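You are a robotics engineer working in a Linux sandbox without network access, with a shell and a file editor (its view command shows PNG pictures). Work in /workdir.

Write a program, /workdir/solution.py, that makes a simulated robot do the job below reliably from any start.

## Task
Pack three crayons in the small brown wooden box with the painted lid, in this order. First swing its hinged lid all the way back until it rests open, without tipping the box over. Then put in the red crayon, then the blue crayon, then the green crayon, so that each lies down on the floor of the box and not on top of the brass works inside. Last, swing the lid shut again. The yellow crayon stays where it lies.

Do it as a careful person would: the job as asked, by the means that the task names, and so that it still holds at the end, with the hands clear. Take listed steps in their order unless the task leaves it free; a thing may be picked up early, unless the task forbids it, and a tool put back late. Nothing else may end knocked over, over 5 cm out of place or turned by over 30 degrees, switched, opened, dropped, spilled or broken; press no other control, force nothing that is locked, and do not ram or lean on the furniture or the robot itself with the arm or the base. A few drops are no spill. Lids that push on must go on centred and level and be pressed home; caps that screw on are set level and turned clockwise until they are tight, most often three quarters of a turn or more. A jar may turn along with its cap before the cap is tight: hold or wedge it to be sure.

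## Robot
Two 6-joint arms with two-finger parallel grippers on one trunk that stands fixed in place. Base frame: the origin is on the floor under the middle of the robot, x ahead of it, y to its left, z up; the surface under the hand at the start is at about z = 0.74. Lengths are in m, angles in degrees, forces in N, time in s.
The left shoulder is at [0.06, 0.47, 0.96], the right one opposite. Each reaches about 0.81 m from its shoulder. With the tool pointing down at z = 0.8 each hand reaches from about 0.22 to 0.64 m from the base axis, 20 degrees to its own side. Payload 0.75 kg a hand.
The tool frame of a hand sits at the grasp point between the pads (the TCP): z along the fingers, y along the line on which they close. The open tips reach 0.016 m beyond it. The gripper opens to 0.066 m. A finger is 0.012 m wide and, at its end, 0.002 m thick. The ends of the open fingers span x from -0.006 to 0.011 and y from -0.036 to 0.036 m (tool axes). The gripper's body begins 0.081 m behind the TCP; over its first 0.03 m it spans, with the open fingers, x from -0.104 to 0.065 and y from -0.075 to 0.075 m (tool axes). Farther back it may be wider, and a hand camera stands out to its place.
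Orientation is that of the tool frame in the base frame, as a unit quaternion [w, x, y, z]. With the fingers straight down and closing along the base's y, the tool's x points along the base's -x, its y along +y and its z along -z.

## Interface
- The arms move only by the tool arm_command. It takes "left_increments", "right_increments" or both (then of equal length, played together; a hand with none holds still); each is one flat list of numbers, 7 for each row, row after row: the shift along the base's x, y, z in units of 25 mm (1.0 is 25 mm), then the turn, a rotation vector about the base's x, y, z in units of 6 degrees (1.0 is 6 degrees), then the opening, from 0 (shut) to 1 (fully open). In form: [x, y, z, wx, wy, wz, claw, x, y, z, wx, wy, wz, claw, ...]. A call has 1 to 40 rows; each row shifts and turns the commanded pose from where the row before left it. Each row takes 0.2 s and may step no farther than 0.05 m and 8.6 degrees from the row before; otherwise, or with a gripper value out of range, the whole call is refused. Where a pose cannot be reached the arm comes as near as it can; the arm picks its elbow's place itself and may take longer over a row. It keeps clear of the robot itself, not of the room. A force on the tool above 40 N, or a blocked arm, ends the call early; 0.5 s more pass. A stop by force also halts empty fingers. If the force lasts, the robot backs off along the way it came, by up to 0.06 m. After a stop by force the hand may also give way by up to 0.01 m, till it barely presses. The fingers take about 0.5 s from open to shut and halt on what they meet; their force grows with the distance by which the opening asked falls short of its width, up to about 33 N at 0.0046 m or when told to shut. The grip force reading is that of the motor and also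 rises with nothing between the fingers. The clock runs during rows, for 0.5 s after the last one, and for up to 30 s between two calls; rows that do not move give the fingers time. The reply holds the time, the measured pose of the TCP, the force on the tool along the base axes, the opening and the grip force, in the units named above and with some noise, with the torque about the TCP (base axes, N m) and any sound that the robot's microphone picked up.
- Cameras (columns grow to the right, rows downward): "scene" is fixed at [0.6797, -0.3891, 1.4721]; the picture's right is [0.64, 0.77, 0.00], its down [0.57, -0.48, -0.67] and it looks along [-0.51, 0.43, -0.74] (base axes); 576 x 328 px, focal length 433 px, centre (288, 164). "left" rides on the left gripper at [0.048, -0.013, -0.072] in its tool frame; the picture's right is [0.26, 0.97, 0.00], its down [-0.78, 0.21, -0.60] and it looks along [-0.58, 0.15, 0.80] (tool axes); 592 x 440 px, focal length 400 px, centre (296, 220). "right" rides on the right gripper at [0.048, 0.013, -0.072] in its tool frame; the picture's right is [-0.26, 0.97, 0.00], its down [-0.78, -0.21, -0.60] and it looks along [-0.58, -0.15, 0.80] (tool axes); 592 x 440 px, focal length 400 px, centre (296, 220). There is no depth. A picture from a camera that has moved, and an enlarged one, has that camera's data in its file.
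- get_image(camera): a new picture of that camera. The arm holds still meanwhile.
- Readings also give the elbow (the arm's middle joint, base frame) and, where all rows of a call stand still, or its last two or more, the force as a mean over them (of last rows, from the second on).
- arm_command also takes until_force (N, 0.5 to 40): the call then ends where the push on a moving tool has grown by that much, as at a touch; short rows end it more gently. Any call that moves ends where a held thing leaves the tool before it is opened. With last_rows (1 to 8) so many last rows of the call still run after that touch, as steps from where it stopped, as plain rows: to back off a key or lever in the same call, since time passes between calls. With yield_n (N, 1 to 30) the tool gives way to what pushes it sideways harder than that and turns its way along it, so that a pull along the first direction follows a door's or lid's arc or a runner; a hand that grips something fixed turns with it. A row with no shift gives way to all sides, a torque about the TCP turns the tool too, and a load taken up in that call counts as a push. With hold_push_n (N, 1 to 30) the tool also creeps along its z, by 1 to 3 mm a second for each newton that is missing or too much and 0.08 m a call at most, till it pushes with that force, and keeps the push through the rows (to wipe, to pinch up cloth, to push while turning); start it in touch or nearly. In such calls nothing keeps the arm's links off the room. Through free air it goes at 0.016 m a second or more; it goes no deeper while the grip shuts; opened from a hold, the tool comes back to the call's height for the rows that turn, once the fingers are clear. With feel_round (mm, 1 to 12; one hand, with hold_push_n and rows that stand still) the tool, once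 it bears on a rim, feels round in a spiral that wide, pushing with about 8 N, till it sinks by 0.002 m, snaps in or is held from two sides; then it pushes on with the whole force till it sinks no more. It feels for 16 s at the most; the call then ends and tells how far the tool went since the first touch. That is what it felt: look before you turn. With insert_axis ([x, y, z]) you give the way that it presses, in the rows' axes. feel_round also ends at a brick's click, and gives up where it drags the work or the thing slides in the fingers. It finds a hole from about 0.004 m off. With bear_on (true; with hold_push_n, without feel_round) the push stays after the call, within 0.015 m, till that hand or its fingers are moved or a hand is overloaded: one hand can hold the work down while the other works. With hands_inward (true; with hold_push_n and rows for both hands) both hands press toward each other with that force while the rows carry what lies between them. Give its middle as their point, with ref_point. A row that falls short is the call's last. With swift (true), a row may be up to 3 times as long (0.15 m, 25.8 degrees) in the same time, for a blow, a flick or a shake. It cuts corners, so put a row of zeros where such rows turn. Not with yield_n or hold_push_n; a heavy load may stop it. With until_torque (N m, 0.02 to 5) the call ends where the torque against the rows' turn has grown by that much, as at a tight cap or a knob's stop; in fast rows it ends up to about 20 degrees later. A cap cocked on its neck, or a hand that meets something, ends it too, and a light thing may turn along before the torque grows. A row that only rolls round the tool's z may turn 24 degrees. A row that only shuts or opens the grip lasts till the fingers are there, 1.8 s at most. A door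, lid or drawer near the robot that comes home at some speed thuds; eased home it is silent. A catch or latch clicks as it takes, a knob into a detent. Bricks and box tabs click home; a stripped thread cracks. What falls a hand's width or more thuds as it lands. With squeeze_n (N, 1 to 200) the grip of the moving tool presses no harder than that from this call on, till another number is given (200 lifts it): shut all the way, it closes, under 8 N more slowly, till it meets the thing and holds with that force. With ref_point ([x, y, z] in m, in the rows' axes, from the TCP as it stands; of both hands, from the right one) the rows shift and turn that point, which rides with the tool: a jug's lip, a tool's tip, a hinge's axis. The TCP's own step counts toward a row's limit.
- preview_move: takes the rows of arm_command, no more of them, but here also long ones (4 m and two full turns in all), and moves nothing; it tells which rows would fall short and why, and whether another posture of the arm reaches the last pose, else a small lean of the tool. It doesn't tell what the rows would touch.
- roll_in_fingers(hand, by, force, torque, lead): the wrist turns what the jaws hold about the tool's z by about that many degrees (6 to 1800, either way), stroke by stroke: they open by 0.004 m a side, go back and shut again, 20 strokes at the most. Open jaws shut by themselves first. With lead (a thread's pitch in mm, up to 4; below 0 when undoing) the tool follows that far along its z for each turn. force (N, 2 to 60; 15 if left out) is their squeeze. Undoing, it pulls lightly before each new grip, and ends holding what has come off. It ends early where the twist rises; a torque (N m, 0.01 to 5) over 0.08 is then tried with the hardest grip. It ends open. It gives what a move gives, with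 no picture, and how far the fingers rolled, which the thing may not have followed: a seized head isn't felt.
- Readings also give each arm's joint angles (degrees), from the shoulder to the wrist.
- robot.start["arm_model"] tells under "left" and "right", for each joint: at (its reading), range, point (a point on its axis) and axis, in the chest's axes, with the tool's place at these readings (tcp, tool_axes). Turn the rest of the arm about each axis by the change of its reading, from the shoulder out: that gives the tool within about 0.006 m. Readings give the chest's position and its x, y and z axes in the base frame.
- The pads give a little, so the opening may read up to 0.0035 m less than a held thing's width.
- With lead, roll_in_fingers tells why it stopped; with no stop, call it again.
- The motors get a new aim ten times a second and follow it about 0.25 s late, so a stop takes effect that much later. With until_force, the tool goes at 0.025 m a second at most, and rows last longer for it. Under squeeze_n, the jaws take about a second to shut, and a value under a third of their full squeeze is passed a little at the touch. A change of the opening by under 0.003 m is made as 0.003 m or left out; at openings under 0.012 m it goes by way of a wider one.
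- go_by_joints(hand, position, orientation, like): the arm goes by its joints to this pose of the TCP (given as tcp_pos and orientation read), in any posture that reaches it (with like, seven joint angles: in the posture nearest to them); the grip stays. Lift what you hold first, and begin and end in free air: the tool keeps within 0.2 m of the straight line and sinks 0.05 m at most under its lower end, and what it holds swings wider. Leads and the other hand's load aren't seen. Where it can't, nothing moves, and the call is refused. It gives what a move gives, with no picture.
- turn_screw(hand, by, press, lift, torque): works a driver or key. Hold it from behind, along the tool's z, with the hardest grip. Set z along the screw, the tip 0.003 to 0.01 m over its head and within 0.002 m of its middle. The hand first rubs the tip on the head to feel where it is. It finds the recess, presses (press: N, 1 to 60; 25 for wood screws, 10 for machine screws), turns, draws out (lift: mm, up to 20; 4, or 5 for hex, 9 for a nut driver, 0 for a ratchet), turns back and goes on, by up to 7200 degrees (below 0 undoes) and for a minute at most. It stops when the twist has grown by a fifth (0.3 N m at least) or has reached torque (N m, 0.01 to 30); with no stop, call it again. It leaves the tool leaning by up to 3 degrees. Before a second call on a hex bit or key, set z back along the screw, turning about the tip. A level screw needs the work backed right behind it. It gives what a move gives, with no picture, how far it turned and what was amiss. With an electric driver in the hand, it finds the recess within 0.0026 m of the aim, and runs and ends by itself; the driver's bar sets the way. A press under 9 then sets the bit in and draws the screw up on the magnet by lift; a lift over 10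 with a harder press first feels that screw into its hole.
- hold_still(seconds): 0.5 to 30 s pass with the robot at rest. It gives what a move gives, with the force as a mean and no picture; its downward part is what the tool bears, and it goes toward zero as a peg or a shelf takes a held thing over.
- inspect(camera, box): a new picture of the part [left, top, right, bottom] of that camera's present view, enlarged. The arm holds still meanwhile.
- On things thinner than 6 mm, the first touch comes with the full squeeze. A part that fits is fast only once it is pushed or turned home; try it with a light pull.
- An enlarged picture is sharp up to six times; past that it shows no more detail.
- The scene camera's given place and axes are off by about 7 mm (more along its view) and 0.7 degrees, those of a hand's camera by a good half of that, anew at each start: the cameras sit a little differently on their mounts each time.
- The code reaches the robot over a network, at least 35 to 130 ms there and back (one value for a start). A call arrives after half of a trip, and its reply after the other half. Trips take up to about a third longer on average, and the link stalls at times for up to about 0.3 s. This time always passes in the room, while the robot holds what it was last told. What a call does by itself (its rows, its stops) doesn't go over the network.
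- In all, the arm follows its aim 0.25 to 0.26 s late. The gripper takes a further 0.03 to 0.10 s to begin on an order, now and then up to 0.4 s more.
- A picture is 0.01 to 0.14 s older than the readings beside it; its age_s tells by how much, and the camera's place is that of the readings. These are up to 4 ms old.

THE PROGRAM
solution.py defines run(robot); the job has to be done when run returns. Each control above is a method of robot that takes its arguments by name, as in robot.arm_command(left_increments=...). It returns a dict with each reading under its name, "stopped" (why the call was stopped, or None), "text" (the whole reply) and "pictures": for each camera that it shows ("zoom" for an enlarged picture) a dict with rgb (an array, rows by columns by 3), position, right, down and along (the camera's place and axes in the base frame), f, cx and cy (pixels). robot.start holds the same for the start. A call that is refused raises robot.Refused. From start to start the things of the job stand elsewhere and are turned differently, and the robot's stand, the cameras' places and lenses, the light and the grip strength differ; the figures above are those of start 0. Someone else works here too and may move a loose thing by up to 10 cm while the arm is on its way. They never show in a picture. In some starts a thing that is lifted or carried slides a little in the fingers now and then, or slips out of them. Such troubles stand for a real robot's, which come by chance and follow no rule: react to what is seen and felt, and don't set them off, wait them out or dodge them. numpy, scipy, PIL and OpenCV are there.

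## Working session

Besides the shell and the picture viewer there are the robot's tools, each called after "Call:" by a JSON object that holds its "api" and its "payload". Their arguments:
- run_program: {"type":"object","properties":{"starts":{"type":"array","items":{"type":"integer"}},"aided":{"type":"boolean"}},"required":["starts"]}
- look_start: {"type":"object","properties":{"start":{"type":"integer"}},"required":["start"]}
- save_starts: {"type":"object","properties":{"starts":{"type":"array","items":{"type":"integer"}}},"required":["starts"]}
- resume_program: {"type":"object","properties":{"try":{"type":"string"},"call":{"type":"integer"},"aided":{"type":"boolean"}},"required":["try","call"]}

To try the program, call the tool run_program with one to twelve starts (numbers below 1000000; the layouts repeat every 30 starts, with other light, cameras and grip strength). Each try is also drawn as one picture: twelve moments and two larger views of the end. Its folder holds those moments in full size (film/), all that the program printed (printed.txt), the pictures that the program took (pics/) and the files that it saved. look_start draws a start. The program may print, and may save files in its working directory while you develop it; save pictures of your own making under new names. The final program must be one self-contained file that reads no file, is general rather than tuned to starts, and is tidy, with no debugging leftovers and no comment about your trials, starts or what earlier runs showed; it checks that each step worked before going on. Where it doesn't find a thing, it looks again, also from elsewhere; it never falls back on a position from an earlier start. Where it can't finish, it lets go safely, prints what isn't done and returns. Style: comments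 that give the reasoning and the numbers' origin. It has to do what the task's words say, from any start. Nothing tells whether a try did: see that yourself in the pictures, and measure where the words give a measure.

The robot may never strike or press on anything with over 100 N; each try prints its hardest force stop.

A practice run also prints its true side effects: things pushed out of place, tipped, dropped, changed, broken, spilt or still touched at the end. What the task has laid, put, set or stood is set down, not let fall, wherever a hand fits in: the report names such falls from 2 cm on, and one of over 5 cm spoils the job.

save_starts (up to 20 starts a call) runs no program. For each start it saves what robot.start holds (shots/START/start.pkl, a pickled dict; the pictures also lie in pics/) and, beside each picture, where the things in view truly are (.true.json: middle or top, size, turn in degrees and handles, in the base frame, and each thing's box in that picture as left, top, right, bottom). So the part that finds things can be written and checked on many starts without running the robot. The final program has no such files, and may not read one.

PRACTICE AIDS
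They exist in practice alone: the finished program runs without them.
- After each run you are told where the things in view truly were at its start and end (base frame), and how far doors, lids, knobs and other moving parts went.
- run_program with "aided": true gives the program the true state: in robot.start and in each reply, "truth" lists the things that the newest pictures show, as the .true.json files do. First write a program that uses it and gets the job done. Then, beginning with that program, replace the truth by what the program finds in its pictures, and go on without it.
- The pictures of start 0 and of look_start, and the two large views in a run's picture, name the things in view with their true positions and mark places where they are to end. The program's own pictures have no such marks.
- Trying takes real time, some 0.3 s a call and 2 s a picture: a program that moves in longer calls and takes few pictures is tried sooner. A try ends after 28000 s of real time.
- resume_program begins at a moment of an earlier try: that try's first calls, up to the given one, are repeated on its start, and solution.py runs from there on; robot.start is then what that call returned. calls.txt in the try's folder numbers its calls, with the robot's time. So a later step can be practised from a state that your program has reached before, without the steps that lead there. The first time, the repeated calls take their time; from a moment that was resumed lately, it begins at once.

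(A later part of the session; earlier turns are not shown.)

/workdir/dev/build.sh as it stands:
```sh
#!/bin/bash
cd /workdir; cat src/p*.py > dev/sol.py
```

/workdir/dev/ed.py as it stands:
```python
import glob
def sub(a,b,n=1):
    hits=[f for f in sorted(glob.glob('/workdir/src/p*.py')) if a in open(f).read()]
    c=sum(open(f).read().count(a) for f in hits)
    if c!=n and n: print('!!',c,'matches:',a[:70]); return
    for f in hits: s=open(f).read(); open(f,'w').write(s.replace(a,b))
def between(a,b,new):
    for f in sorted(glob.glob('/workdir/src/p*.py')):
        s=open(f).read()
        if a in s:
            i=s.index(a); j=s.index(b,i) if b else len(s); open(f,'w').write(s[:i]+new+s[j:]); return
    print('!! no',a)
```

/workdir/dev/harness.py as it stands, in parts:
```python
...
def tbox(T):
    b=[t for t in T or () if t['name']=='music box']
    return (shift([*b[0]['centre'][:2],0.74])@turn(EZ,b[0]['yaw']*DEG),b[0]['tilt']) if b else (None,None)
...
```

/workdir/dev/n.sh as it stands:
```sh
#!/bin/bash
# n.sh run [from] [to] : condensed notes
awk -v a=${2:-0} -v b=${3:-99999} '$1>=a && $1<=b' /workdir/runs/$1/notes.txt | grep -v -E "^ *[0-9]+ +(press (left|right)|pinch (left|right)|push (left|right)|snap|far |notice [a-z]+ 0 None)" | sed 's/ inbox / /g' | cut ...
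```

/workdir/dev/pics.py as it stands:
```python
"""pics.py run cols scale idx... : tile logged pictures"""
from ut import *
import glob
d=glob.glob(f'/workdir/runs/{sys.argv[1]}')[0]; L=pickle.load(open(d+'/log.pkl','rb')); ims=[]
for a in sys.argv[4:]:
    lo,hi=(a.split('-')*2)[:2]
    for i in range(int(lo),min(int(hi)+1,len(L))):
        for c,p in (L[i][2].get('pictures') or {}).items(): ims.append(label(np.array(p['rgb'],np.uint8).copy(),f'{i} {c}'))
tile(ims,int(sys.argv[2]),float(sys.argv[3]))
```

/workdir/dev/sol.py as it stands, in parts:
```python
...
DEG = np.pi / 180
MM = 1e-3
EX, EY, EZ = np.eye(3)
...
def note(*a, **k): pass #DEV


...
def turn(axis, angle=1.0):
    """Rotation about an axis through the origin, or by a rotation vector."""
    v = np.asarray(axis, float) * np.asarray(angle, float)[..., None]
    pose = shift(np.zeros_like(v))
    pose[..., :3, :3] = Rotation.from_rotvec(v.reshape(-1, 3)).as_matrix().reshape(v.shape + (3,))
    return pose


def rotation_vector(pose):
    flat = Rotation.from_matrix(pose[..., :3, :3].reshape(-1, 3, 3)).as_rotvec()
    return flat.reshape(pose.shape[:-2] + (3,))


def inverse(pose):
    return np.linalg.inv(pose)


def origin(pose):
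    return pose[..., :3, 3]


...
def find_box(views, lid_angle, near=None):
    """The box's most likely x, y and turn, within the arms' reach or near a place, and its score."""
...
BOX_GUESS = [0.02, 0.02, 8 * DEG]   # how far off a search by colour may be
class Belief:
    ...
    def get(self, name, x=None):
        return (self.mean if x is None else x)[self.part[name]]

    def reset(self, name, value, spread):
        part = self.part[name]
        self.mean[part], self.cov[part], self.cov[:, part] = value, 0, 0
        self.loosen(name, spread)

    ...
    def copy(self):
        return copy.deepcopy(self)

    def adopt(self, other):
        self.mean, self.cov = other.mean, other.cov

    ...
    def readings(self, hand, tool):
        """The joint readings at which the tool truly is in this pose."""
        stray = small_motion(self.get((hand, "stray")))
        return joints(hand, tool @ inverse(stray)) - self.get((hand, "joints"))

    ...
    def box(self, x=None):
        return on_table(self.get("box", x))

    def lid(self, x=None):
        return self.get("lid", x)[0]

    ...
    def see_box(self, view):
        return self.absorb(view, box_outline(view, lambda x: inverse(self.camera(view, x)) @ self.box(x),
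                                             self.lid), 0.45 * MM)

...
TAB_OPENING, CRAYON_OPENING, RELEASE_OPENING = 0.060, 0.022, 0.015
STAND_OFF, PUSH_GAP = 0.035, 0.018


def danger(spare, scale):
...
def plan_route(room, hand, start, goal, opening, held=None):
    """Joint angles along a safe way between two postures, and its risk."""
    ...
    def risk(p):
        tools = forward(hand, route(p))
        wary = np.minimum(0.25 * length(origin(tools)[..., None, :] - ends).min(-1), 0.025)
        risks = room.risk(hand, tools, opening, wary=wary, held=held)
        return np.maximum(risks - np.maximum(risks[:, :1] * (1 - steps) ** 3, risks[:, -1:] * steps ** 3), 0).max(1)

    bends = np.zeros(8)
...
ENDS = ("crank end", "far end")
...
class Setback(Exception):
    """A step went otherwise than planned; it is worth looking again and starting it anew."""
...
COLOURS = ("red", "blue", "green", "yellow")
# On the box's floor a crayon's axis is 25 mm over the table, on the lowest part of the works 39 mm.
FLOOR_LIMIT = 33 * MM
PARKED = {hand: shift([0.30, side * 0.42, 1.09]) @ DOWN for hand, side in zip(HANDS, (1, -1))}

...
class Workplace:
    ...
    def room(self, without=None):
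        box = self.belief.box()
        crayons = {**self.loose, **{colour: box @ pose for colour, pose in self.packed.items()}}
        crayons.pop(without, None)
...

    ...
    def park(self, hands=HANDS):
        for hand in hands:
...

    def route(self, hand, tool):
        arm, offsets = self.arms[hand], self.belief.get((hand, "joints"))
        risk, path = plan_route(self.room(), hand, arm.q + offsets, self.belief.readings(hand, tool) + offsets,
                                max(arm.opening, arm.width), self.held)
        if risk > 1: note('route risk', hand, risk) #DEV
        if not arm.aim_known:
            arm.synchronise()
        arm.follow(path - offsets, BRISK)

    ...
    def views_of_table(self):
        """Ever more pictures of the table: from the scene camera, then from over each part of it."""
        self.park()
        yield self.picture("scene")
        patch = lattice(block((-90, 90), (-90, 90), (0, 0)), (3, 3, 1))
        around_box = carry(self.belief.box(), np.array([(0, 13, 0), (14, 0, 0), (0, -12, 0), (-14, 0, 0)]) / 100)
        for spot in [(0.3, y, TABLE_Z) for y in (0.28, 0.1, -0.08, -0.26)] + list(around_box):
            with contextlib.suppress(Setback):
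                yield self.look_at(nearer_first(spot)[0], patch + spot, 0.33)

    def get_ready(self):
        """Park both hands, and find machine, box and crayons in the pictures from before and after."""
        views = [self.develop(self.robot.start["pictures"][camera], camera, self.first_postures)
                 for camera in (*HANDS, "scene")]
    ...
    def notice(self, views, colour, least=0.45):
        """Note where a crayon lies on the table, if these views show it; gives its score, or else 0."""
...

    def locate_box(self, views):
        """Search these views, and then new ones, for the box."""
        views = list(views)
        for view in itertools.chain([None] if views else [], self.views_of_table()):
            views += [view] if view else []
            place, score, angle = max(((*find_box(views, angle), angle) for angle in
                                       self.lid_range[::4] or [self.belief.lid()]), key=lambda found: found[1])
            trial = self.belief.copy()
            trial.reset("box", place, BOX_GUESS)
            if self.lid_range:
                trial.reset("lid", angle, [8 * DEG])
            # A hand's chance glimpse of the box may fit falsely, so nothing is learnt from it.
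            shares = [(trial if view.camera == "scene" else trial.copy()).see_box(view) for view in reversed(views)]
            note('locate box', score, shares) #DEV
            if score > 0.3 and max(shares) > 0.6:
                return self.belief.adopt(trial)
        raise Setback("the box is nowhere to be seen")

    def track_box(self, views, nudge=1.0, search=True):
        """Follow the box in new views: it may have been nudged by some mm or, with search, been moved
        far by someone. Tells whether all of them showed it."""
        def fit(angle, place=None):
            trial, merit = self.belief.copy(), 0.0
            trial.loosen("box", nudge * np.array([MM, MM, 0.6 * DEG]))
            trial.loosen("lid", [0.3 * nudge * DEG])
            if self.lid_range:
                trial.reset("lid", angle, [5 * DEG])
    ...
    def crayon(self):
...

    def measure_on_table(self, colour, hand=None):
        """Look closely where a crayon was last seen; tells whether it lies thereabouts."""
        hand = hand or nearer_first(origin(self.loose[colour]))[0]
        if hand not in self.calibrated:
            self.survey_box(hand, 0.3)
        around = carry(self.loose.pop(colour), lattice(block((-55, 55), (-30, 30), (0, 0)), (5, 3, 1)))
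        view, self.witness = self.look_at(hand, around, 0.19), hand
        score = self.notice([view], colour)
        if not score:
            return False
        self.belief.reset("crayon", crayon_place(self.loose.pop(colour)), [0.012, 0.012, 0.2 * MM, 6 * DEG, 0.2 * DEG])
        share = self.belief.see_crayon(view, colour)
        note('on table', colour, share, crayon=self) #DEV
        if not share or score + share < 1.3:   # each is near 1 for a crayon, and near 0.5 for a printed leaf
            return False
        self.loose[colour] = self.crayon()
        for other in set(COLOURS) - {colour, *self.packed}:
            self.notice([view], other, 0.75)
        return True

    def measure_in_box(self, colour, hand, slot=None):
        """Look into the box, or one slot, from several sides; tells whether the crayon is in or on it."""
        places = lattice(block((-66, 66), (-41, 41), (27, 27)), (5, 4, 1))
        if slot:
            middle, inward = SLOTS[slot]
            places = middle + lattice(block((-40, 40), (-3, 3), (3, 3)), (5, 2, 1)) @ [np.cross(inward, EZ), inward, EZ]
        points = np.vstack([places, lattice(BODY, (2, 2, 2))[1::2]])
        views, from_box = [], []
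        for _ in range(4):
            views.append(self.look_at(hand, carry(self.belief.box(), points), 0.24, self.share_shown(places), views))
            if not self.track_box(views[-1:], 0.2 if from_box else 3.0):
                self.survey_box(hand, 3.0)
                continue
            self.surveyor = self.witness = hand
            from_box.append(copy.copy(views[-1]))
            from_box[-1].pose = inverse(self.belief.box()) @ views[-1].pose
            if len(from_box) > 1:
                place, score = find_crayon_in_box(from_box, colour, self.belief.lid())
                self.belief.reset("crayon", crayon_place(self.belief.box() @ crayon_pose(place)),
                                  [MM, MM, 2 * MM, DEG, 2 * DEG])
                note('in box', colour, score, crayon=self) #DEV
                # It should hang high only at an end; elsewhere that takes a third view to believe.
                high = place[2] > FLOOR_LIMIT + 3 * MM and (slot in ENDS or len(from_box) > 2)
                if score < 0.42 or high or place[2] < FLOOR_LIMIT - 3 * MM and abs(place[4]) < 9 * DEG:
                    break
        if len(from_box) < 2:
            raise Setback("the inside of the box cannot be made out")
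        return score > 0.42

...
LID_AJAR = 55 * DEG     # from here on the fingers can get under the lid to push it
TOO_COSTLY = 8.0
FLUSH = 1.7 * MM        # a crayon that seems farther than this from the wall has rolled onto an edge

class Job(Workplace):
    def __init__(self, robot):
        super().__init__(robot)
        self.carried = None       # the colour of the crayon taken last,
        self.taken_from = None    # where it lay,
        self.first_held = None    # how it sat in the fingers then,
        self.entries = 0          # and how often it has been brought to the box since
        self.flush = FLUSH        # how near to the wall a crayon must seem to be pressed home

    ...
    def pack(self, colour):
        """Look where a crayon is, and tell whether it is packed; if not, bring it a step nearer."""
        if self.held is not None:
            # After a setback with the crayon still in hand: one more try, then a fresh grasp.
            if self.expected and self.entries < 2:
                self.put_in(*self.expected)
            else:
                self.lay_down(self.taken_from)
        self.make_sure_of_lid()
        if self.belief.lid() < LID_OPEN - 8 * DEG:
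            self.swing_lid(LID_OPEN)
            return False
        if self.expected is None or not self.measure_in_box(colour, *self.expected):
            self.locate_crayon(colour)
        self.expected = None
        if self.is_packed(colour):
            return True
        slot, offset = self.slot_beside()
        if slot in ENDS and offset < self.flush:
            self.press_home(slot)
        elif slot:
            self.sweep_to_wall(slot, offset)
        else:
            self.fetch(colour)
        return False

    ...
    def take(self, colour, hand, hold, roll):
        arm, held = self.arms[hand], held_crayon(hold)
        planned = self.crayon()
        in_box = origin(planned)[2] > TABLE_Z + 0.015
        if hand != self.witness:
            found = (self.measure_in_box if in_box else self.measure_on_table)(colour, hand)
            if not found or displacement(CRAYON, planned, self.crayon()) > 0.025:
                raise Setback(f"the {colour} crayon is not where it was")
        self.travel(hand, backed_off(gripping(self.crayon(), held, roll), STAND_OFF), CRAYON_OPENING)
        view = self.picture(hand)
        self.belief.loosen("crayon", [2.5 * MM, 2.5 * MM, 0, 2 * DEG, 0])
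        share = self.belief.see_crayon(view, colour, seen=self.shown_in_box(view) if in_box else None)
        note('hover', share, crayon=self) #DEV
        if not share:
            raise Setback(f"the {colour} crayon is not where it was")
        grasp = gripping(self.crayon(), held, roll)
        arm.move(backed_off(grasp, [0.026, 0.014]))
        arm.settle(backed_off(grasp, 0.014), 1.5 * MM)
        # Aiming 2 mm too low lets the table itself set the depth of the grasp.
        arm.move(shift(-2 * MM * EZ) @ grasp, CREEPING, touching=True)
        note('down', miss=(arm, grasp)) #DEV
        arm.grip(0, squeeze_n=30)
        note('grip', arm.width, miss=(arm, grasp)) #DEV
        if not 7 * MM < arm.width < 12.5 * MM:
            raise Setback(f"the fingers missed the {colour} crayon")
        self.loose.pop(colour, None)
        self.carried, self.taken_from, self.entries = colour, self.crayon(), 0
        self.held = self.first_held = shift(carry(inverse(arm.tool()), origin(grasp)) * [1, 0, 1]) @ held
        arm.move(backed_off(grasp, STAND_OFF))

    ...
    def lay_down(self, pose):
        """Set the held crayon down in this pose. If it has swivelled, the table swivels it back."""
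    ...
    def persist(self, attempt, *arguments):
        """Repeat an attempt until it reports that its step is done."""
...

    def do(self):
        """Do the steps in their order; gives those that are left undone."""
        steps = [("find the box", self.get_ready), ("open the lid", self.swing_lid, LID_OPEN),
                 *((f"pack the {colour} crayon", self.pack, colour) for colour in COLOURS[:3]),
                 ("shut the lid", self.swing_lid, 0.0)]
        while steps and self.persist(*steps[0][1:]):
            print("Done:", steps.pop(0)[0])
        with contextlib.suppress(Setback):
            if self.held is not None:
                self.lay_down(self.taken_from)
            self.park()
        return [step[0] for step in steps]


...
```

```bash
cd /workdir; W=150 dev/n.sh 040_start6146 0 17; grep -h "notice yellow" runs/040*/notes.txt runs/039*/notes.txt | awk '$4>0.72 && $1>10' ; sed -n 1,135p src/p3_find.py
```

```text
  9 machine[0.536 -0.263 0.578] true [0.502, -0.265, 0.876] 0.0
  9 locate box 1.5 [0.56 0.527 0 0.733]
  9 notice red 0.59 [0.6 0.483 0.745 0.267 0]
  9 notice blue 0.739 [0.253 0.334 0.745 0.444 0]
  9 notice green 0.7 [0.259 0.207 0.745 3.9 0]
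  9 notice yellow 0.861 [0.314 0.382 0.745 3.14 0]
  9 ## Done: find the box
  9 plan lid True left 0.515 0 55
 13 track left 2 0 box [513 162 -50] lid 0.0 /[-0] err [59.4 21.8] -91.6
 15 locate box 0.7 [0.725]
 17 track left 2 0.823 box [499 115 44] lid 0.4 /[-0] err [18 -3.7] 2.4
 17 machine[0.526 -0.251 0.578] true [0.502, -0.265, 0.876] 0.0
 17 plan lid True left 0.305 0.399 55
 81 notice yellow 1 [0.283 0.262 0.745 3.16 0]
 78 notice yellow 0.941 [0.284 0.172 0.745 3.03 0]
 83 notice yellow 0.775 [0.285 0.0642 0.745 4.74 0]
 17 notice yellow 1 [0.386 0.274 0.745 3.09 0]
 86 notice yellow 0.882 [0.388 0.269 0.745 3.09 0]
163 notice yellow 0.882 [0.362 0.262 0.745 -0.0125 0]
 81 notice yellow 1 [0.329 0.319 0.745 3.11 0]
106 notice yellow 1 [0.377 0.363 0.745 3.12 0]
104 notice yellow 1 [0.29 0.37 0.745 3.09 0]
 79 notice yellow 1 [0.333 0.219 0.745 3.09 0]
109 notice yellow 1 [0.38 0.269 0.745 3.17 0]
107 notice yellow 0.992 [0.281 0.268 0.745 3.08 0]
 86 notice yellow 1 [0.379 0.169 0.745 3.08 0]
105 notice yellow 1 [0.331 0.223 0.745 3.19 0]
 84 notice yellow 1 [0.332 0.311 0.745 3.12 0]


# ---------------------------------------------------------------------------
# Finding things by their colours
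# ---------------------------------------------------------------------------

# Range of hue in degrees and least saturation. In balanced pictures the table's hue
# is 27 to 32 and that of the box 14 to 20, or down to -10 where the window glares on it.
SHADES = {"lacquer": (-30, 23.5, 0.07), "table": (24, 37, 0.2), "brass": (40, 70, 0.12),
          "red": (-22, 10, 0.42), "blue": (198, 250, 0.3), "green": (75, 165, 0.25),
          "yellow": (37, 62, 0.4), "enamel": (165, 215, 0.09)}
TAB_POINTS = lattice(block((-16, 16), (-65, -59), (78, 78)), (6, 2, 1))
MOVED_AT_MOST = np.array([0.11, 0.11, 45 * DEG])   # by the other worker, between two looks


def ramp(x, low, high):
    return np.clip((x - low) / (high - low), 0, 1)


def green_gain(rgb):
    """The gain on green that brings the table's hue to 30 degrees; None if little table shows."""
    red, green, blue = np.moveaxis(rgb[::3, ::3], -1, 0)
    hue = 60 * (green - blue) / np.maximum(red - blue, 1)
    wood = (blue < 0.7 * red) & (blue > 0.25 * red) & (red > 70) & (red < 245) & (np.abs(hue - 32) < 10)
    return np.median((red + blue)[wood] / 2 / green[wood]) if wood.mean() > 0.08 else None


def shade_map(view, name):
    """How much each pixel has that shade, from 0 to 1; "pale" is the log of the least channel."""
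    if name not in view.shades:
        hue, saturation, value = cv2.split(cv2.cvtColor(view.rgb, cv2.COLOR_RGB2HSV))
        if name == "pale":
            shade = np.log(view.rgb.min(-1) + 10)
        elif name == "white":
            shade = ramp(saturation, 0.25, 0.15) * ramp(value, 60, 100)
        else:
            low, high, least = SHADES[name]
            # Wood turns yellower in the shade, where it is also more saturated.
            hue = hue - 13 * (saturation - 0.55) - (low + high) / 2
            shade = (ramp((high - low) / 2 - np.abs((hue + 180) % 360 - 180), -2.5, 2.5)
                     * ramp(saturation, 0.7 * least, 1.3 * least) * ramp(saturation * value, 6, 16))
        view.shades[name] = shade.astype(np.float32)
    return view.shades[name]


def evidence(view, name, points, chance, counts=True):
    """Mean excess of a shade over chance at these points; unseen points say nothing."""
    uv = view.project(points)
    return ((sample(shade_map(view, name), uv) - chance) * (view.shows(uv, 1) & counts)).mean(-1)


def halo(view, poses, name, cuboid, gap):
    """Evidence of a shade just outside a cuboid's silhouette."""
    outer = grown(cuboid, gap)
    points = lattice(outer, (5, 5, 3))
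    points = points[(np.isclose(points, outer[0]) | np.isclose(points, outer[1])).sum(1) >= 2]
    eyes = carry(inverse(poses), origin(view.pose))[:, None]
    return evidence(view, name, carry(poses, points), 0.1, ~blocked_by(grown(cuboid, gap / 3), eyes, points))


def squared(views, heading):
    """The heading near this one that the long level edges in these views share."""
    offsets = [0.0]
    for view in views:
        edges = cv2.Canny(view.rgb.clip(0, 255).astype(np.uint8), 40, 100) * (1 - view.hidden)
        lines = cv2.HoughLinesP(edges, 1, 0.25 * DEG, 40, minLineLength=60, maxLineGap=3)
        for ends in () if lines is None else lines.reshape(-1, 2, 2):
            x, y, _ = np.cross(*view.rays(ends))
            offset = (np.arctan2(y, x) - heading + 45 * DEG) % (90 * DEG) - 45 * DEG
            offsets += [offset] * int(length(ends[1] - ends[0]) / 20) if abs(offset) < 12 * DEG else []
    return heading + np.median(offsets)


def machine_score(view, poses, gap):
    """How much a picture shows the machine's colours so far inside its outline, and not so far outside."""
    head = lattice(grown(MACHINE_HEAD, -gap / 2 - 3 * MM), (3, 3, 3))
    bed = lattice(grown(MACHINE_BED, -gap / 2 - 3 * MM), (4, 8, 2))[1::2]
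    white = carry(poses, np.vstack([bed[(np.abs(bed[:, :2]) > [0.05, 0.16]).any(1)],
                                    lattice(block((-25, 25), (-170, 30), (230, 230)), (2, 4, 1))]))
    return (evidence(view, "enamel", carry(poses, head), 0.3) - halo(view, poses, "enamel", MACHINE_HEAD, gap)
            + 0.5 * evidence(view, "white", white, 0.6) - evidence(view, "table", white, 0)
            + halo(view, poses, "table", MACHINE_BED, gap))


def find_machine(views):
    """The pose of the sewing machine, the one tall thing next to the work, or None.
    Its back is to the wall, so its front is turned more or less towards the robot."""
    bounds = [0.3, -0.8, -100 * DEG], [0.9, 0.8, 100 * DEG]
    place, value = optimise(lambda places: sum(machine_score(view, on_table(places), 0.02) for view in views),
                            scatter(*bounds, 6000), [0.04, 0.04, 0.3], 7, bounds, keep=40)
    place[2] = squared([view for view in views if view.camera == "scene"], place[2])
    return refine_machine(views, on_table(place)) if value > 0.55 else None


def refine_machine(views, machine):
    """The machine's pose, shifted by up to 3 cm to fit these views."""
    def score(shifts):
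        return sum(machine_score(view, shift(shifts) @ machine, gap * MM)
                   for view in views for gap in (4, 10, 20)) - 3 * length(shifts)

    bounds = block((-30, 30), (-30, 30), (0, 0))
    return shift(optimise(score, scatter(*bounds, 200), [5 * MM, 5 * MM, 0], 2, bounds, keep=8)[0]) @ machine


def box_score(view, poses, lid_angle):
    """How much a picture looks like the box in each of these poses: about 0.7 at best."""
    walls = lattice(grown(BODY, -6 * MM), (5, 4, 2))
    walls = walls[(np.abs(walls[:, :2]) > 0.8 * BODY[1, :2]).any(1)]
    plain = np.vstack([lattice(block((-72, 72), (-47, -36), (80, 80)), (6, 2, 1)),
                       lattice(block((-8, 22), (-15, 47), (80, 80)), (2, 4, 1))])
    flowers = np.array([(-60, 37, 81), (-72, 15, 81), (-60, -8, 81), (-37, 28, 81), (-50, 3, 81)]) * MM
    lids, shut = poses @ lid_pose(lid_angle), lid_angle < 20 * DEG
    wood = np.concatenate([carry(poses, walls), carry(lids, plain)], axis=1)
    around = np.array([BODY[0], LID[1]]) if shut else BODY
    marks = (-evidence(view, "lacquer", carry(lids, flowers), 0.5) if shut
             else evidence(view, "brass", carry(poses, BARREL_AXIS + along_crayon(range(-40, 41, 20))), 0.2))
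    body = (evidence(view, "lacquer", wood, 0.25) - 0.4 * evidence(view, "red", wood, 0)
            + 0.3 * evidence(view, "white", carry(lids, plain), 0)   # glare can bleach the whole lid
            - halo(view, poses, "lacquer", around, 12 * MM))
    return body + ramp(body, 0, 0.2) * (0.2 * halo(view, poses, "table", around, 12 * MM) + 0.15 * marks
                                        + 0.2 * evidence(view, "brass", carry(lids, TAB_POINTS), 0.3))


def metal_score(view, box, lid_angle):
    """How well tab, barrel and comb show just where they should; from about -1 to 2. The
    outline alone is much the same with the lid shut as with the lid gone."""
    eye, lid = carry(inverse(box), origin(view.pose)), lid_pose(lid_angle)
    lid_eye = carry(inverse(lid), eye)
    total = evidence(view, "brass", carry(box @ lid, TAB_POINTS), 0.3, ~blocked_by(LID, lid_eye, TAB_POINTS))
    for name, middle in (("brass", BARREL_AXIS + BARREL_RADIUS * EZ), ("white", [0, -30 * MM, COMB[1, 2]])):
        points = middle + MM * EZ + along_crayon(range(-40, 41, 10))
        covered = blocked_by(grown(LID, -4 * MM), lid_eye, carry(inverse(lid), points))
        total += (evidence(view, name, carry(box, points), 0.3, seen_inside_box(eye, lid_angle, points))
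                  - evidence(view, name, carry(box, points), 0, covered))
    return total
```

```bash
cd /workdir/dev; python pics.py 040_start6146 3 0.7 0-15; ls ../tmp/a.png
```

```text
../tmp/a.png
```

View /workdir/tmp/a.png

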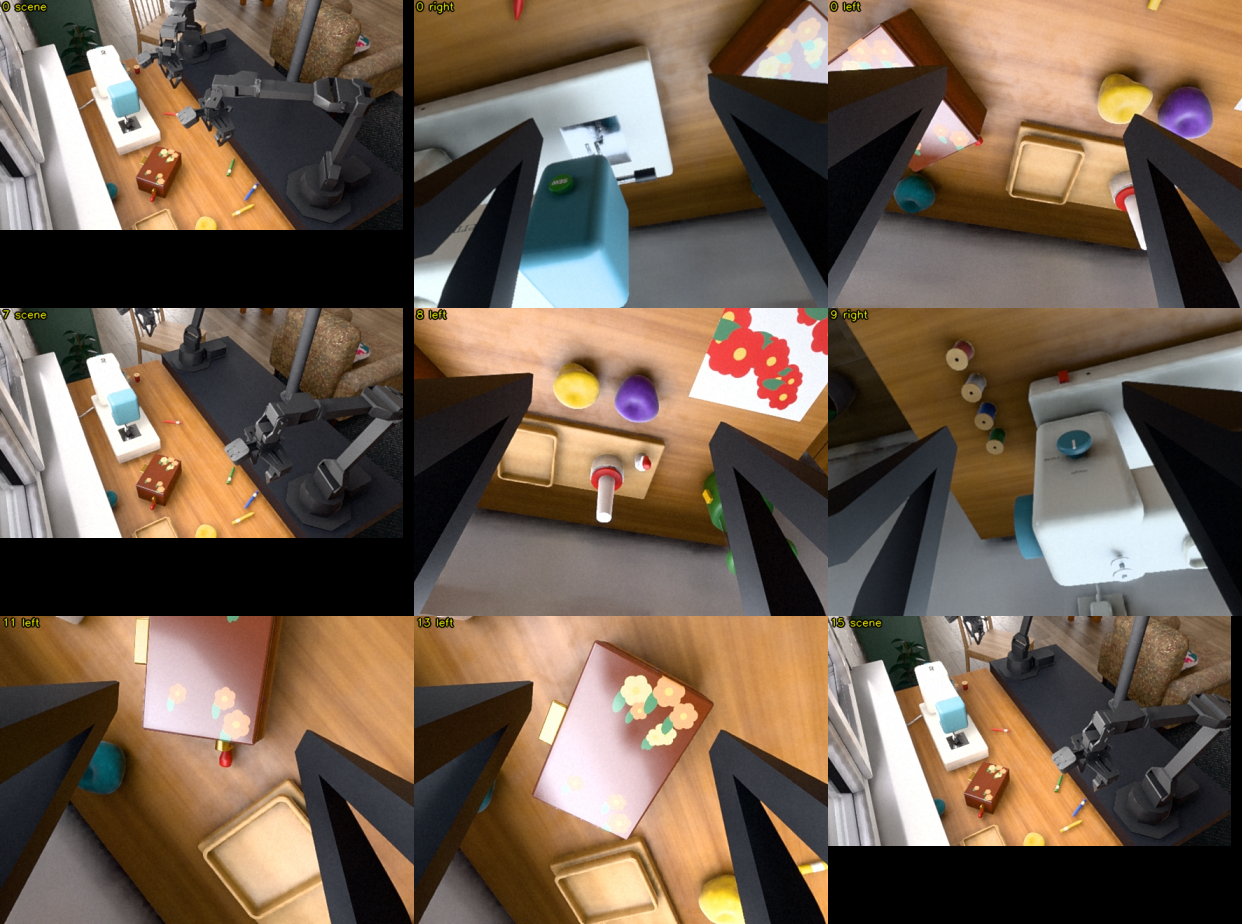

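```bash
cd /workdir; sed -n 135,234p src/p3_find.py; cat src/p4_belief.py; cat dev/t_all.py; ls shots | wc -l
```

```text
    return total


def find_box(views, lid_angle, near=None):
    """The box's most likely x, y and turn, within the arms' reach or near a place, and its score."""
    def score(places):
        return sum(box_score(view, on_table(places), lid_angle) for view in views)

    middle, half = ([0.5, 0, 0], np.array([0.3, 0.5, np.pi])) if near is None else (near, MOVED_AT_MOST)
    bounds = middle - half, middle + half
    place, _ = optimise(score, scatter(*bounds, 4000), [0.02, 0.02, 0.4], 2, bounds)
    crowd = place + scatter([-0.035, -0.035, -half[2]], [0.035, 0.035, half[2]], 3000)
    return optimise(score, crowd, [0.006, 0.006, 0.12], keep=40)


def crayon_score(view, colour, poses, seen=None):
    """How much a picture looks like a crayon in each of these poses: 1 at best, 0 if unseen."""
    wax = along_crayon([-42, -37, -13, -6, 1, 8, 15, 22, 29, 35, 40])
    band = along_crayon([-28, -25, -22])
    axis = carry(poses, np.vstack([wax, band, along_crayon([-53, -60, 52, 59])]))
    across = unit(np.cross(poses[:, :3, 0], origin(poses) - origin(view.pose)))[:, None]
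    flanks = [axis[:, 1:12:2] + side * 11 * MM * across for side in (-1, 1)]
    points = np.concatenate([axis, *flanks], axis=1)
    uv = view.project(points)
    shown = view.shows(uv, 1) & (seen(points) if seen else True)
    shade, pale = sample(shade_map(view, colour), uv), sample(shade_map(view, "pale"), uv)
    on_wax, on_band, outside = slice(0, 11), slice(11, 14), slice(14, None)
    wax_pale = (pale * shown)[:, on_wax].sum(1) / np.maximum(shown[:, on_wax].sum(1), 1)
    paper = ramp(pale[:, on_band] - wax_pale[:, None], 0.2, 1.0) * (1 - 0.5 * shade[:, on_band])
    coloured = ((shade - 0.35) * shown)[:, on_wax].mean(1)
    return (coloured + np.clip(coloured, 0, 0.5) * ((paper - 0.3) * shown[:, on_band]).mean(1)
            - 0.8 * (shade * shown)[:, outside].mean(1))


def find_crayon_on_table(view, colour):
    """The place (as for crayon_pose) and score of the best match within the arms' reach."""
    rows, columns = np.nonzero((shade_map(view, colour) > 0.5) & (view.hidden == 0))
    spots = view.at_height(np.stack([columns, rows], axis=1), TABLE_Z + CRAYON_RADIUS)
    spots = spots[distance_to(block((150, 800), (-600, 600), (0, 1000)), spots) < 0]
    if len(spots) < 8:
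        return None, 0.0
    # One seed for each 6 mm of table, so that a near blotch cannot crowd out a far crayon.
    spots = spots[np.unique(np.rint(spots / (6 * MM)), axis=0, return_index=True)[1]]
    spots = spots[::1 + len(spots) // 1200]
    seeds = np.array([[*spot, heading, 0] for spot in spots for heading in np.arange(24) * 15 * DEG])
    around = lattice(block((-40, 40), (-20, 20), (-5, -5)), (4, 2, 1))

    def score(places):
        # The cloth's flowers and leaves have the crayons' colours too, but no table around them.
        poses = crayon_pose(places)
        return crayon_score(view, colour, poses) + 0.4 * evidence(view, "table", carry(poses, around), 1)

    return optimise(score, seeds, [4 * MM, 4 * MM, 0, 7 * DEG, 0], keep=60)


def find_crayon_in_box(views, colour, lid_angle):
    """The same for a crayon lying or leaning anywhere in the box, with all poses in the box frame."""
    def seen(view):
        return lambda points: seen_inside_box(origin(view.pose), lid_angle, points)

    def score(places):
        poses = crayon_pose(places)
        sunk = np.maximum(3 * MM - distance_to_box(carry(poses, along_crayon([-38, -12, 12, 34]))), 0).max(1)
        return np.mean([crayon_score(view, colour, poses, seen(view)) for view in views], axis=0) - 40 * sunk

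    def outline(view):
        return rigid_outline(view, lambda x: inverse(view.pose) @ crayon_pose(x), lambda eye: crayon_edges(colour, eye),
                             lambda x, points: seen(view)(carry(crayon_pose(x), points)))

    def settled(place, value):
        """Colour alone leaves the height open by a centimetre. The edges in each view give the
        lines of sight to the paper band and to the cone, and the crayon is where those cross."""
        marks, cov = along_crayon([-25, 25]), np.diag(np.square([3 * MM, 3 * MM, 3 * MM, 3 * DEG, 6 * DEG]))
        for _ in range(2):
            before, merit = carry(crayon_pose(place), marks), value
            firmness, pull = np.tile(0.004 * np.eye(3), (2, 1, 1)), np.zeros((2, 3, 1))
            for view in views:
                fitted, _, share, count = fit_outline(view, outline(view), place, cov, 0.5 * MM)
                if share > 0.4 and count >= 10:
                    spots = carry(crayon_pose(fitted), marks)
                    sight = unit(spots - origin(view.pose))
                    across = np.eye(3) - sight[:, None] * sight[..., None]
                    firmness, pull = firmness + across, pull + across @ (spots - before)[..., None]
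                    merit += share / len(views)
            band, cone = before + np.linalg.solve(firmness, pull)[..., 0]
            x, y, z = cone - band
            place = np.array([*band + marks[1, 0] * unit(cone - band), np.arctan2(y, x), np.arctan2(-z, np.hypot(x, y))])
        return merit, place, value

    lying = [[*middle, np.arctan2(*inward[:2]) + way, 0] for middle, inward in SLOTS.values() for way in (0, np.pi)]
    spread = np.array([14 * MM, 7 * MM, 0, 5 * DEG, 0])
    flat = optimise(score, np.vstack([place + scatter(-spread, spread, 250) for place in lying]), spread / 2, keep=50)
    anyhow = optimise(score, scatter([-0.07, -0.05, 0.025, -np.pi, -0.8], [0.07, 0.05, 0.078, np.pi, 0.8], 20000),
                      [4 * MM, 4 * MM, 4 * MM, 8 * DEG, 8 * DEG], 7, keep=50)
    near_flat = optimise(score, np.tile(flat[0], (30, 1)), [4 * MM, 4 * MM, 8 * MM, 4 * DEG, 12 * DEG], 7)
    found = flat, near_flat, anyhow
    least = max(value for _, value in found) - 0.2
    return max((settled(place, value) for place, value in found if value > least), key=first)[1:]




# ---------------------------------------------------------------------------
# One Kalman estimate of the cameras' and arms' errors and of where things are
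# ---------------------------------------------------------------------------

# What is left of an arm's error after constant joint offsets; it fades over
# about this much joint travel.
STRAY = np.array([1.5 * MM] * 3 + [0.35 * DEG] * 3)
STRAY_TRAVEL = 60 * DEG
BOX_GUESS = [0.02, 0.02, 8 * DEG]   # how far off a search by colour may be


class Belief:
    def __init__(self):
        # The spreads are those that the robot's description gives.
        spreads = {"scene": [7 * MM, 7 * MM, 12 * MM] + [0.6 * DEG] * 3,
                   "box": [0] * 3, "lid": [0], "crayon": [0] * 5}
        for hand in HANDS:
            spreads[hand, "mount"] = [4 * MM] * 3 + [0.35 * DEG] * 3
            spreads[hand, "joints"] = np.array([1, 1, 1.2, 2.5, 2.5, 3]) * DEG
            spreads[hand, "stray"] = STRAY
        ends = np.cumsum([len(spread) for spread in spreads.values()])
        self.part = {name: slice(end - len(spreads[name]), end) for name, end in zip(spreads, ends)}
        self.mean = np.zeros(ends[-1])
        self.cov = np.diag(np.concatenate(list(spreads.values())) ** 2)
        self.last_q = {}
        # The joints' errors tilt the hand by degrees, but leave the fingertips within millimetres.
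        for hand in HANDS:
            part = self.part[hand, "joints"]
            slope = tcp_slope(hand, joints(hand, shift([0.4, SHOULDER[hand][1] / 4, 0.9]) @ DOWN)) / (8 * MM)
            self.cov[part, part] = np.linalg.inv(np.linalg.inv(self.cov[part, part]) + slope @ slope.T)

    def get(self, name, x=None):
        return (self.mean if x is None else x)[self.part[name]]

    def reset(self, name, value, spread):
        part = self.part[name]
        self.mean[part], self.cov[part], self.cov[:, part] = value, 0, 0
        self.loosen(name, spread)

    def loosen(self, name, spread):
        self.cov[self.part[name], self.part[name]] += np.diag(np.square(spread))

    def forget(self, name):
        """Go back to what was known of this part at the start."""
        part = self.part[name]
        self.reset(name, 0, 0 * self.mean[part])
        self.cov[part, part] = Belief().cov[part, part]

    def copy(self):
        return copy.deepcopy(self)

    def adopt(self, other):
        self.mean, self.cov = other.mean, other.cov

    def arm_moved(self, hand, q):
        kept = np.exp(-length(q - self.last_q.get(hand, q)) / STRAY_TRAVEL)
        part, self.last_q[hand] = self.part[hand, "stray"], q
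        self.mean[part] *= kept
        self.cov[part] *= kept
        self.cov[:, part] *= kept
        self.loosen((hand, "stray"), STRAY * np.sqrt(1 - kept ** 2))

    def tool(self, hand, q, x=None):
        """Where the tool truly is at these joint readings."""
        return forward(hand, q + self.get((hand, "joints"), x)) @ small_motion(self.get((hand, "stray"), x))

    def readings(self, hand, tool):
        """The joint readings at which the tool truly is in this pose."""
        stray = small_motion(self.get((hand, "stray")))
        return joints(hand, tool @ inverse(stray)) - self.get((hand, "joints"))

    def mount(self, hand, x=None):
        return nominal_mount(hand) @ small_motion(self.get((hand, "mount"), x))

    def camera(self, view, x=None):
        if view.camera == "scene":
            return view.stated @ small_motion(self.get("scene", x))
        return self.tool(view.camera, view.q, x) @ self.mount(view.camera, x)

    def box(self, x=None):
        return on_table(self.get("box", x))

    def lid(self, x=None):
        return self.get("lid", x)[0]

    def absorb(self, view, outline, tolerance=0.3 * MM, least=0.5):
        """Update from a picture if enough of the outline fits; gives the share that does."""
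        mean, cov, share, count = fit_outline(view, outline, self.mean, self.cov, tolerance)
        if share < least or count < 15:
            return 0.0
        self.mean, self.cov = mean, cov
        return share

    def see_fingers(self, view):
        outline = rigid_outline(view, lambda x: inverse(self.mount(view.camera, x)), finger_edges)
        return self.absorb(view, outline, 0.05 * MM, 0.6)

    def see_box(self, view):
        return self.absorb(view, box_outline(view, lambda x: inverse(self.camera(view, x)) @ self.box(x),
                                             self.lid), 0.45 * MM)

    def see_crayon(self, view, colour, frame=lambda x: np.eye(4), seen=None):
        """The crayon's place counts in the given frame; seen tells which base points show."""
        def pose(x):
            return frame(x) @ crayon_pose(self.get("crayon", x))

        return self.absorb(view, rigid_outline(
            view, lambda x: inverse(self.camera(view, x)) @ pose(x), lambda eye: crayon_edges(colour, eye),
            lambda x, points: seen(carry(pose(x), points)) if seen else True), 0.4 * MM, 0.4)


def mask_fingers(view, mount, opening):
    for finger in both_fingers(np.vstack([FINGER_END, FINGER_WAIST, FINGER_ROOT]), opening):
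        view.hide(carry(inverse(mount), finger), 3)


def mask_robot(view, postures, machine):
    """Mark what the deck, the arms and the sewing machine's blue head cover in a scene picture."""
    to_camera, cube = inverse(view.pose), corners(block((-1, 1), (-1, 1), (-1, 1))) / MM

    def cover(points):
        local = carry(to_camera, points)
        if (local[:, 2] > 0.05).any():
            view.hide(local[local[:, 2] > 0.05], 2)

    cover(lattice(DECK, (8, 20, 2)))
    if machine is not None:
        cover(carry(machine, corners(grown(MACHINE_HEAD, -10 * MM))))
    for hand, (q, _) in postures.items():
        tool = forward(hand, q)
        for finger in both_fingers(np.vstack([FINGER_END, FINGER_ROOT]), FULL_OPENING):
            cover(carry(tool, np.vstack([finger, finger * [1, 0, 1]])))
        for *centre, radius in gripper_spheres(hand):
            cover(carry(tool, centre + 0.85 * radius * cube))
        for end in (SHOULDER[hand], carry(tool, -WRIST_TO_TCP * EZ)):
            cover(np.vstack([spot + 25 * MM * cube for spot in np.linspace(end, elbow(hand, q), 6)]))
from ut import *
for s in eval(sys.argv[1]):
    tr=truth(s); C=[tr[c] for c in('red','blue','green','yellow')]; room=Room(tr['box'],[0],tr['machine'],C); H=[h for h in HANDS if length((origin(tr['box'])-SHOULDER[h])[:2])<.8]
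    o=f'{s}'
    for f,a,b in ((plan_pinch,0,55),(plan_push,55,100),(plan_push,100,0)): o+=f' {f.__name__[5:]} {min(f(room,h,a*DEG,b*DEG)[0] for h in H):.1f}'
    room=Room(tr['box'],[LID_OPEN],tr['machine'],C[3:],C)
    for sl in SLOTS: o+=f' {sl[:2]} {min(plan_packing(room,h,sl)[0] for h in H):.1f}'+(f'/{min(plan_finger(room,h,sl)[0] for h in H):.1f}' if sl in ENDS else '')
    print(o,flush=True)
30
```

```bash
cd /workdir/dev; cat > e1.py <<'EOF'
from ed import *
sub('''# On the box's floor a crayon's axis is 25 mm over the table, on the lowest part of the works 39 mm.
FLOOR_LIMIT = 33 * MM
''','''# On the box's floor a crayon's axis is 25 mm over the table; wedged on the comb's edge it is 37 mm.
FLOOR_LIMIT = 31 * MM
''')
sub('''                high = place[2] > FLOOR_LIMIT + 3 * MM and (slot in ENDS or len(from_box) > 2)
                if score < 0.42 or high or place[2] < FLOOR_LIMIT - 3 * MM and abs(place[4]) < 9 * DEG:''',
'''                high = place[2] > FLOOR_LIMIT + 3 * MM and (slot in ENDS or len(from_box) > 2)
                if score < 0.42 or high or place[2] < FLOOR_LIMIT - 2.5 * MM and abs(place[4]) < 9 * DEG:''')
sub('''TOO_COSTLY = 8.0
''','')
sub('''STAND_OFF, PUSH_GAP = 0.035, 0.018
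''','''STAND_OFF, PUSH_GAP = 0.035, 0.018
TOO_COSTLY = 8.0   # a limit is passed by twice its scale
''')
sub('''        arm, offsets = self.arms[hand], self.belief.get((hand, "joints"))
        risk, path = plan_route(self.room(), hand, arm.q + offsets, self.belief.readings(hand, tool) + offsets,
                                max(arm.opening, arm.width), self.held)
        if risk > 1: note('route risk', hand, risk) #DEV
''','''        arm, offsets = self.arms[hand], self.belief.get((hand, "joints"))
        risk, path = plan_route(self.room(), hand, arm.q + offsets, self.belief.readings(hand, tool) + offsets,
                                max(arm.opening, arm.width), self.held)
        if risk > 1: note('route risk', hand, risk) #DEV
        if risk > TOO_COSTLY:
            raise Setback(f"the {hand} hand has no safe way")
''')
sub('''        return np.maximum(risks - np.maximum(risks[:, :1] * (1 - steps) ** 3, risks[:, -1:] * steps ** 3), 0).max(1)
''','''        # Near its ends a way cannot be safer than they are; but that does not excuse a hopeless goal.
        excused = np.maximum(risks[:, :1] * (1 - steps) ** 3, np.minimum(risks[:, -1:], 2 * TOO_COSTLY) * steps ** 3)
        excused = np.minimum(excused, 2 * TOO_COSTLY + 400 * (steps < 0.18))
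        return np.maximum(risks - excused, 0).max(1)
''')
sub('''        self.carried, self.taken_from, self.entries = colour, self.crayon(), 0
''','''        self.carried, self.taken_from, self.entries = colour, self.crayon() @ turn(EX, roll), 0
''')
sub('''        self.taken_from = None    # where it lay,''','''        self.taken_from = None    # where it lay, rolled as the fingers rolled it,''')
sub('''            # After a setback with the crayon still in hand: one more try, then a fresh grasp.
            if self.expected and self.entries < 2:''','''            # After a setback with the crayon still in hand: two more tries, then a fresh grasp.
            if self.expected and self.entries < 3:''')
sub('''        with contextlib.suppress(Setback):
            if self.held is not None:
                self.lay_down(self.taken_from)
            self.park()
        return [step[0] for step in steps]
''','''        self.persist(self.withdraw)
        return [step[0] for step in steps]
''')
sub('''    def do(self):
''','''    def withdraw(self):
        if self.held is not None:
            self.lay_down(self.taken_from)
        self.park()
        return True

    def do(self):
''')
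between('''    def locate_box(self, views):''','''    def track_box(self''','''    def locate_box(self, views):
        """Search these views, and then new ones, for the box."""
        def fit(searched):
            place, score, angle = max(((*find_box(searched, angle), angle) for angle in
                                       self.lid_range[::4] or [self.belief.lid()]), key=lambda found: found[1])
            trial = self.belief.copy()
            trial.reset("box", place, BOX_GUESS)
            if self.lid_range:
                trial.reset("lid", angle, [8 * DEG])
            # A hand's chance glimpse of the box may fit falsely, so nothing is learnt from it.
            shares = [(trial if view.camera == "scene" else trial.copy()).see_box(view) for view in reversed(views)]
            note('locate box', score, shares, place) #DEV
            return sum(shares) * (score > 0.3 and max(shares) > 0.6), trial

        views = list(views)
        for view in itertools.chain([None] if views else [], self.views_of_table()):
            views += [view] if view else []
            # Glare in one view can mislead a search of all, so the newest one also has its own say.
            merit, best = max(map(fit, [views, views[-1:]][:len(views)]), key=first)
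            if merit:
                return self.belief.adopt(best)
        raise Setback("the box is nowhere to be seen")

''')
sub('''        for other in set(COLOURS) - {colour, *self.packed}:
            self.notice([view], other, 0.75)''','''        for other in set(COLOURS) - {colour, *self.packed}:
            self.notice([view], other, 0.85)''')
EOF
python e1.py; ./build.sh; cat replay.py | head -40; cat ut.py | head -50
```

```text
"""replay.py run [cols scale idx...]: rerun sol on a log; overlay the fits at these calls"""
from ut import *
import glob,harness,os
d=glob.glob(f'/workdir/runs/{sys.argv[1]}')[0]; L=pickle.load(open(d+'/log.pkl','rb'))
want=set()
for a in sys.argv[4:]:
    lo,hi=(a.split('-')*2)[:2]; want|=set(range(int(lo),int(hi)+1))
class End(BaseException): pass
class Play:
    class Refused(Exception): pass
    def __init__(s): s.start=L[0][2]; s.i=0; s.last=L[0][2]
    def __getattr__(s,n):
        def call(**k):
            pic=n in('get_image','inspect')
            if s.i+1>=len(L) or (want and s.i>max(want)+1): raise End
            if not pic and L[s.i+1][0] in('get_image','inspect'): return s.last
            while True:
                s.i+=1
                if s.i>=len(L): raise End
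                if not pic: s.last=L[s.i][2]; return s.last
                if L[s.i][0]==n and L[s.i][1]['camera']==k['camera']: return L[s.i][2]
                if L[s.i][0] in('get_image','inspect'): print('DIVERGED at',s.i); raise End
                for a in J[0].arms.values(): a.read(L[s.i][2])
        return call
P=Play(); ims={}; J=[]
wi=sol.Workplace.__init__
def w2(s,r): J.append(s); wi(s,r)
sol.Workplace.__init__=w2
vi=sol.View.__init__
def v2(s,*a,**k): vi(s,*a,**k); s.idx=P.i
sol.View.__init__=v2
ff=sol.fit_outline
def f2(view,outline,mean,cov,*a,**k):
    r=ff(view,outline,mean,cov,*a,**k)
    if view.idx in want:
        kinds=outline(r[0])[2]; key=(view.idx,view.camera,'f' if len(kinds) and kinds.max()==0 else 'c' if len(kinds) and kinds.max()>4 else 'b')
        if key[2]!='f' and (key not in ims or r[2]>ims[key][0]+.12):
            im=((np.clip(view.rgb,0,255)/255)**.7*255).astype(np.uint8); im[cv2.morphologyEx(view.hidden,cv2.MORPH_GRADIENT,np.ones((2,2),np.uint8))>0]=(90,90,255)
            draw(view,outline,mean,im,(255,0,255)); draw(view,outline,r[0],im,(0,255,0)); ims[key]=(r[2],label(im,f'{key} {r[2]:.2f}'))
    return r
import sys; sys.path.insert(0,'/workdir/dev')
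import sol
from sol import *
import pickle,json,time
from PIL import Image
np.set_printoptions(suppress=True,linewidth=220,precision=4)
def readpose(o,h):
    w,x,y,z=o[h+'_orientation']; T=shift(o[h+'_tcp_pos']); T[:3,:3]=Rotation.from_quat([x,y,z,w]).as_matrix(); return T
def things(s): return json.load(open(f'/workdir/shots/{s}/pics/000_scene.true.json'))['things']
def truebox(T):
    b=[t for t in T if t['name']=='music box'][0]
    return shift([*b['centre'][:2],0.74])@turn(EZ,b['yaw']*DEG)
def draw(view,outline,x,im=None,col=None):
    if im is None: im=np.clip(view.rgb,0,255).astype(np.uint8).copy()
    place,n,k,w=outline(x); uv=view.pixels(place(x))
    for p,kk in zip(uv,k): cv2.circle(im,tuple((p*16).astype(int)),14,col or [(255,0,255),(0,255,255),(0,0,255),(255,0,0),(0,255,0),(0,255,0),(0,255,0),(255,0,255),(255,255,0)][kk],-1,cv2.LINE_AA,4)
    return im
def label(im,t): cv2.putText(im,t,(3,14),0,0.5,(0,0,0),3,cv2.LINE_AA); cv2.putText(im,t,(3,14),0,0.5,(255,255,0),1,cv2.LINE_AA); return im
def tile(ims,cols,sc=1,out='/workdir/tmp/a.png'):
    ims=[cv2.resize(i,None,fx=sc,fy=sc,interpolation=cv2.INTER_AREA if sc<1 else cv2.INTER_CUBIC) for i in ims]
    h=max(i.shape[0] for i in ims); w=max(i.shape[1] for i in ims); W=np.zeros((h*((len(ims)+cols-1)//cols),w*cols,3),np.uint8)
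    for k,i in enumerate(ims): W[k//cols*h:k//cols*h+i.shape[0],k%cols*w:k%cols*w+i.shape[1]]=i if i.ndim==3 else i[...,None]
    Image.fromarray(W).save(out)
def start(s): return pickle.load(open(f'/workdir/shots/{s}/start.pkl','rb'))
def truth(s):
    s%=30; T=things(s)
    C=[shift(t['centre'])@turn(EZ,(t['yaw']+90)*DEG) for t in T if t['name']=='wax crayon']
    if s==3: C.append(shift([.445,.445,.745])@turn(EZ,45*DEG)@shift([-.078-.222,-.715+.635,0])@turn(EZ,np.pi))
    return dict(zip(('red','blue','green','yellow'),C),box=truebox(T),machine=C[3]@turn(EZ,np.pi)@shift([.222,-.635,-.005]))
```

```bash
cd /workdir/dev; cat > e1.py <<'EOF'
from ed import *
sub('''        excused = np.minimum(excused, 2 * TOO_COSTLY + 400 * (steps < 0.18))
''','')
EOF
python e1.py; ./build.sh; cat > t_ready.py <<'EOF'
from ut import *
import glob,harness
class Play:
    class Refused(Exception): pass
    def __init__(s,L): s.L=L; s.start=L[0][2]; s.k=[i for i,e in enumerate(L) if e[0]=='get_image']; s.last=L[s.k[0]][2]
    def get_image(s,camera): return [s.L[i][2] for i in s.k if s.L[i][1]['camera']==camera][0]
    def __getattr__(s,n): return lambda **k: s.last
for d in sorted(glob.glob(f'/workdir/runs/{sys.argv[1]}')):
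    L=pickle.load(open(d+'/log.pkl','rb')); out=[]
    sol.note=lambda *a,**k: out.append(a)
    job=sol.Job(Play(L))
    try: job.get_ready()
    except Exception as e: print(d,repr(e)); continue
    B,_=harness.tbox(L[0][2]['truth']); D=inverse(B)@job.belief.box()
    M=[t for t in L[0][2]['truth'] if t['name']=='sewing machine']
    print(d[-13:],(origin(D)[:2]/MM).round(),round(rotation_vector(D)[2]/DEG,1),'mach',((origin(job.machine)-M[0]['centre'])[:2]/MM).round() if M and job.machine is not None else None,[harness.fmt(round(sum(a[2]),2)) for a in out if a[0]=='locate box'],[harness.fmt(a[2]) for a in out if a[0]=='notice'],flush=True)
EOF
export OMP_NUM_THREADS=1; python t_ready.py '040*' > ../tmp/o1.txt 2>&1 & python t_ready.py '039*' > ../tmp/o2.txt 2>&1; wait; cat ../tmp/o1.txt ../tmp/o2.txt
```

```text
/workdir/runs/040_start1330 KeyError('left_orientation')
/workdir/runs/040_start2534 KeyError('left_orientation')
/workdir/runs/040_start2835 KeyError('left_orientation')
/workdir/runs/040_start3738 KeyError('left_orientation')
/workdir/runs/040_start4039 KeyError('left_orientation')
/workdir/runs/040_start4340 KeyError('left_orientation')
/workdir/runs/040_start4641 KeyError('left_orientation')
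/workdir/runs/040_start4942 KeyError('left_orientation')
/workdir/runs/040_start5243 KeyError('left_orientation')
/workdir/runs/040_start5544 KeyError('left_orientation')
/workdir/runs/040_start5845 KeyError('left_orientation')
/workdir/runs/040_start6146 KeyError('left_orientation')
/workdir/runs/039_start1029 KeyError('left_orientation')
/workdir/runs/039_start126 KeyError('left_orientation')
Traceback (most recent call last):
  File "/workdir/dev/t_ready.py", line 11, in <module>
    job=sol.Job(Play(L))
                ~~~~^^^
  File "/workdir/dev/t_ready.py", line 5, in __init__
    def __init__(s,L): s.L=L; s.start=L[0][2]; s.k=[i for i,e in enumerate(L) if e[0]=='get_image']; s.last=L[s.k[0]][2]
                                                                                                              ~~~^^^
IndexError: list index out of range
```

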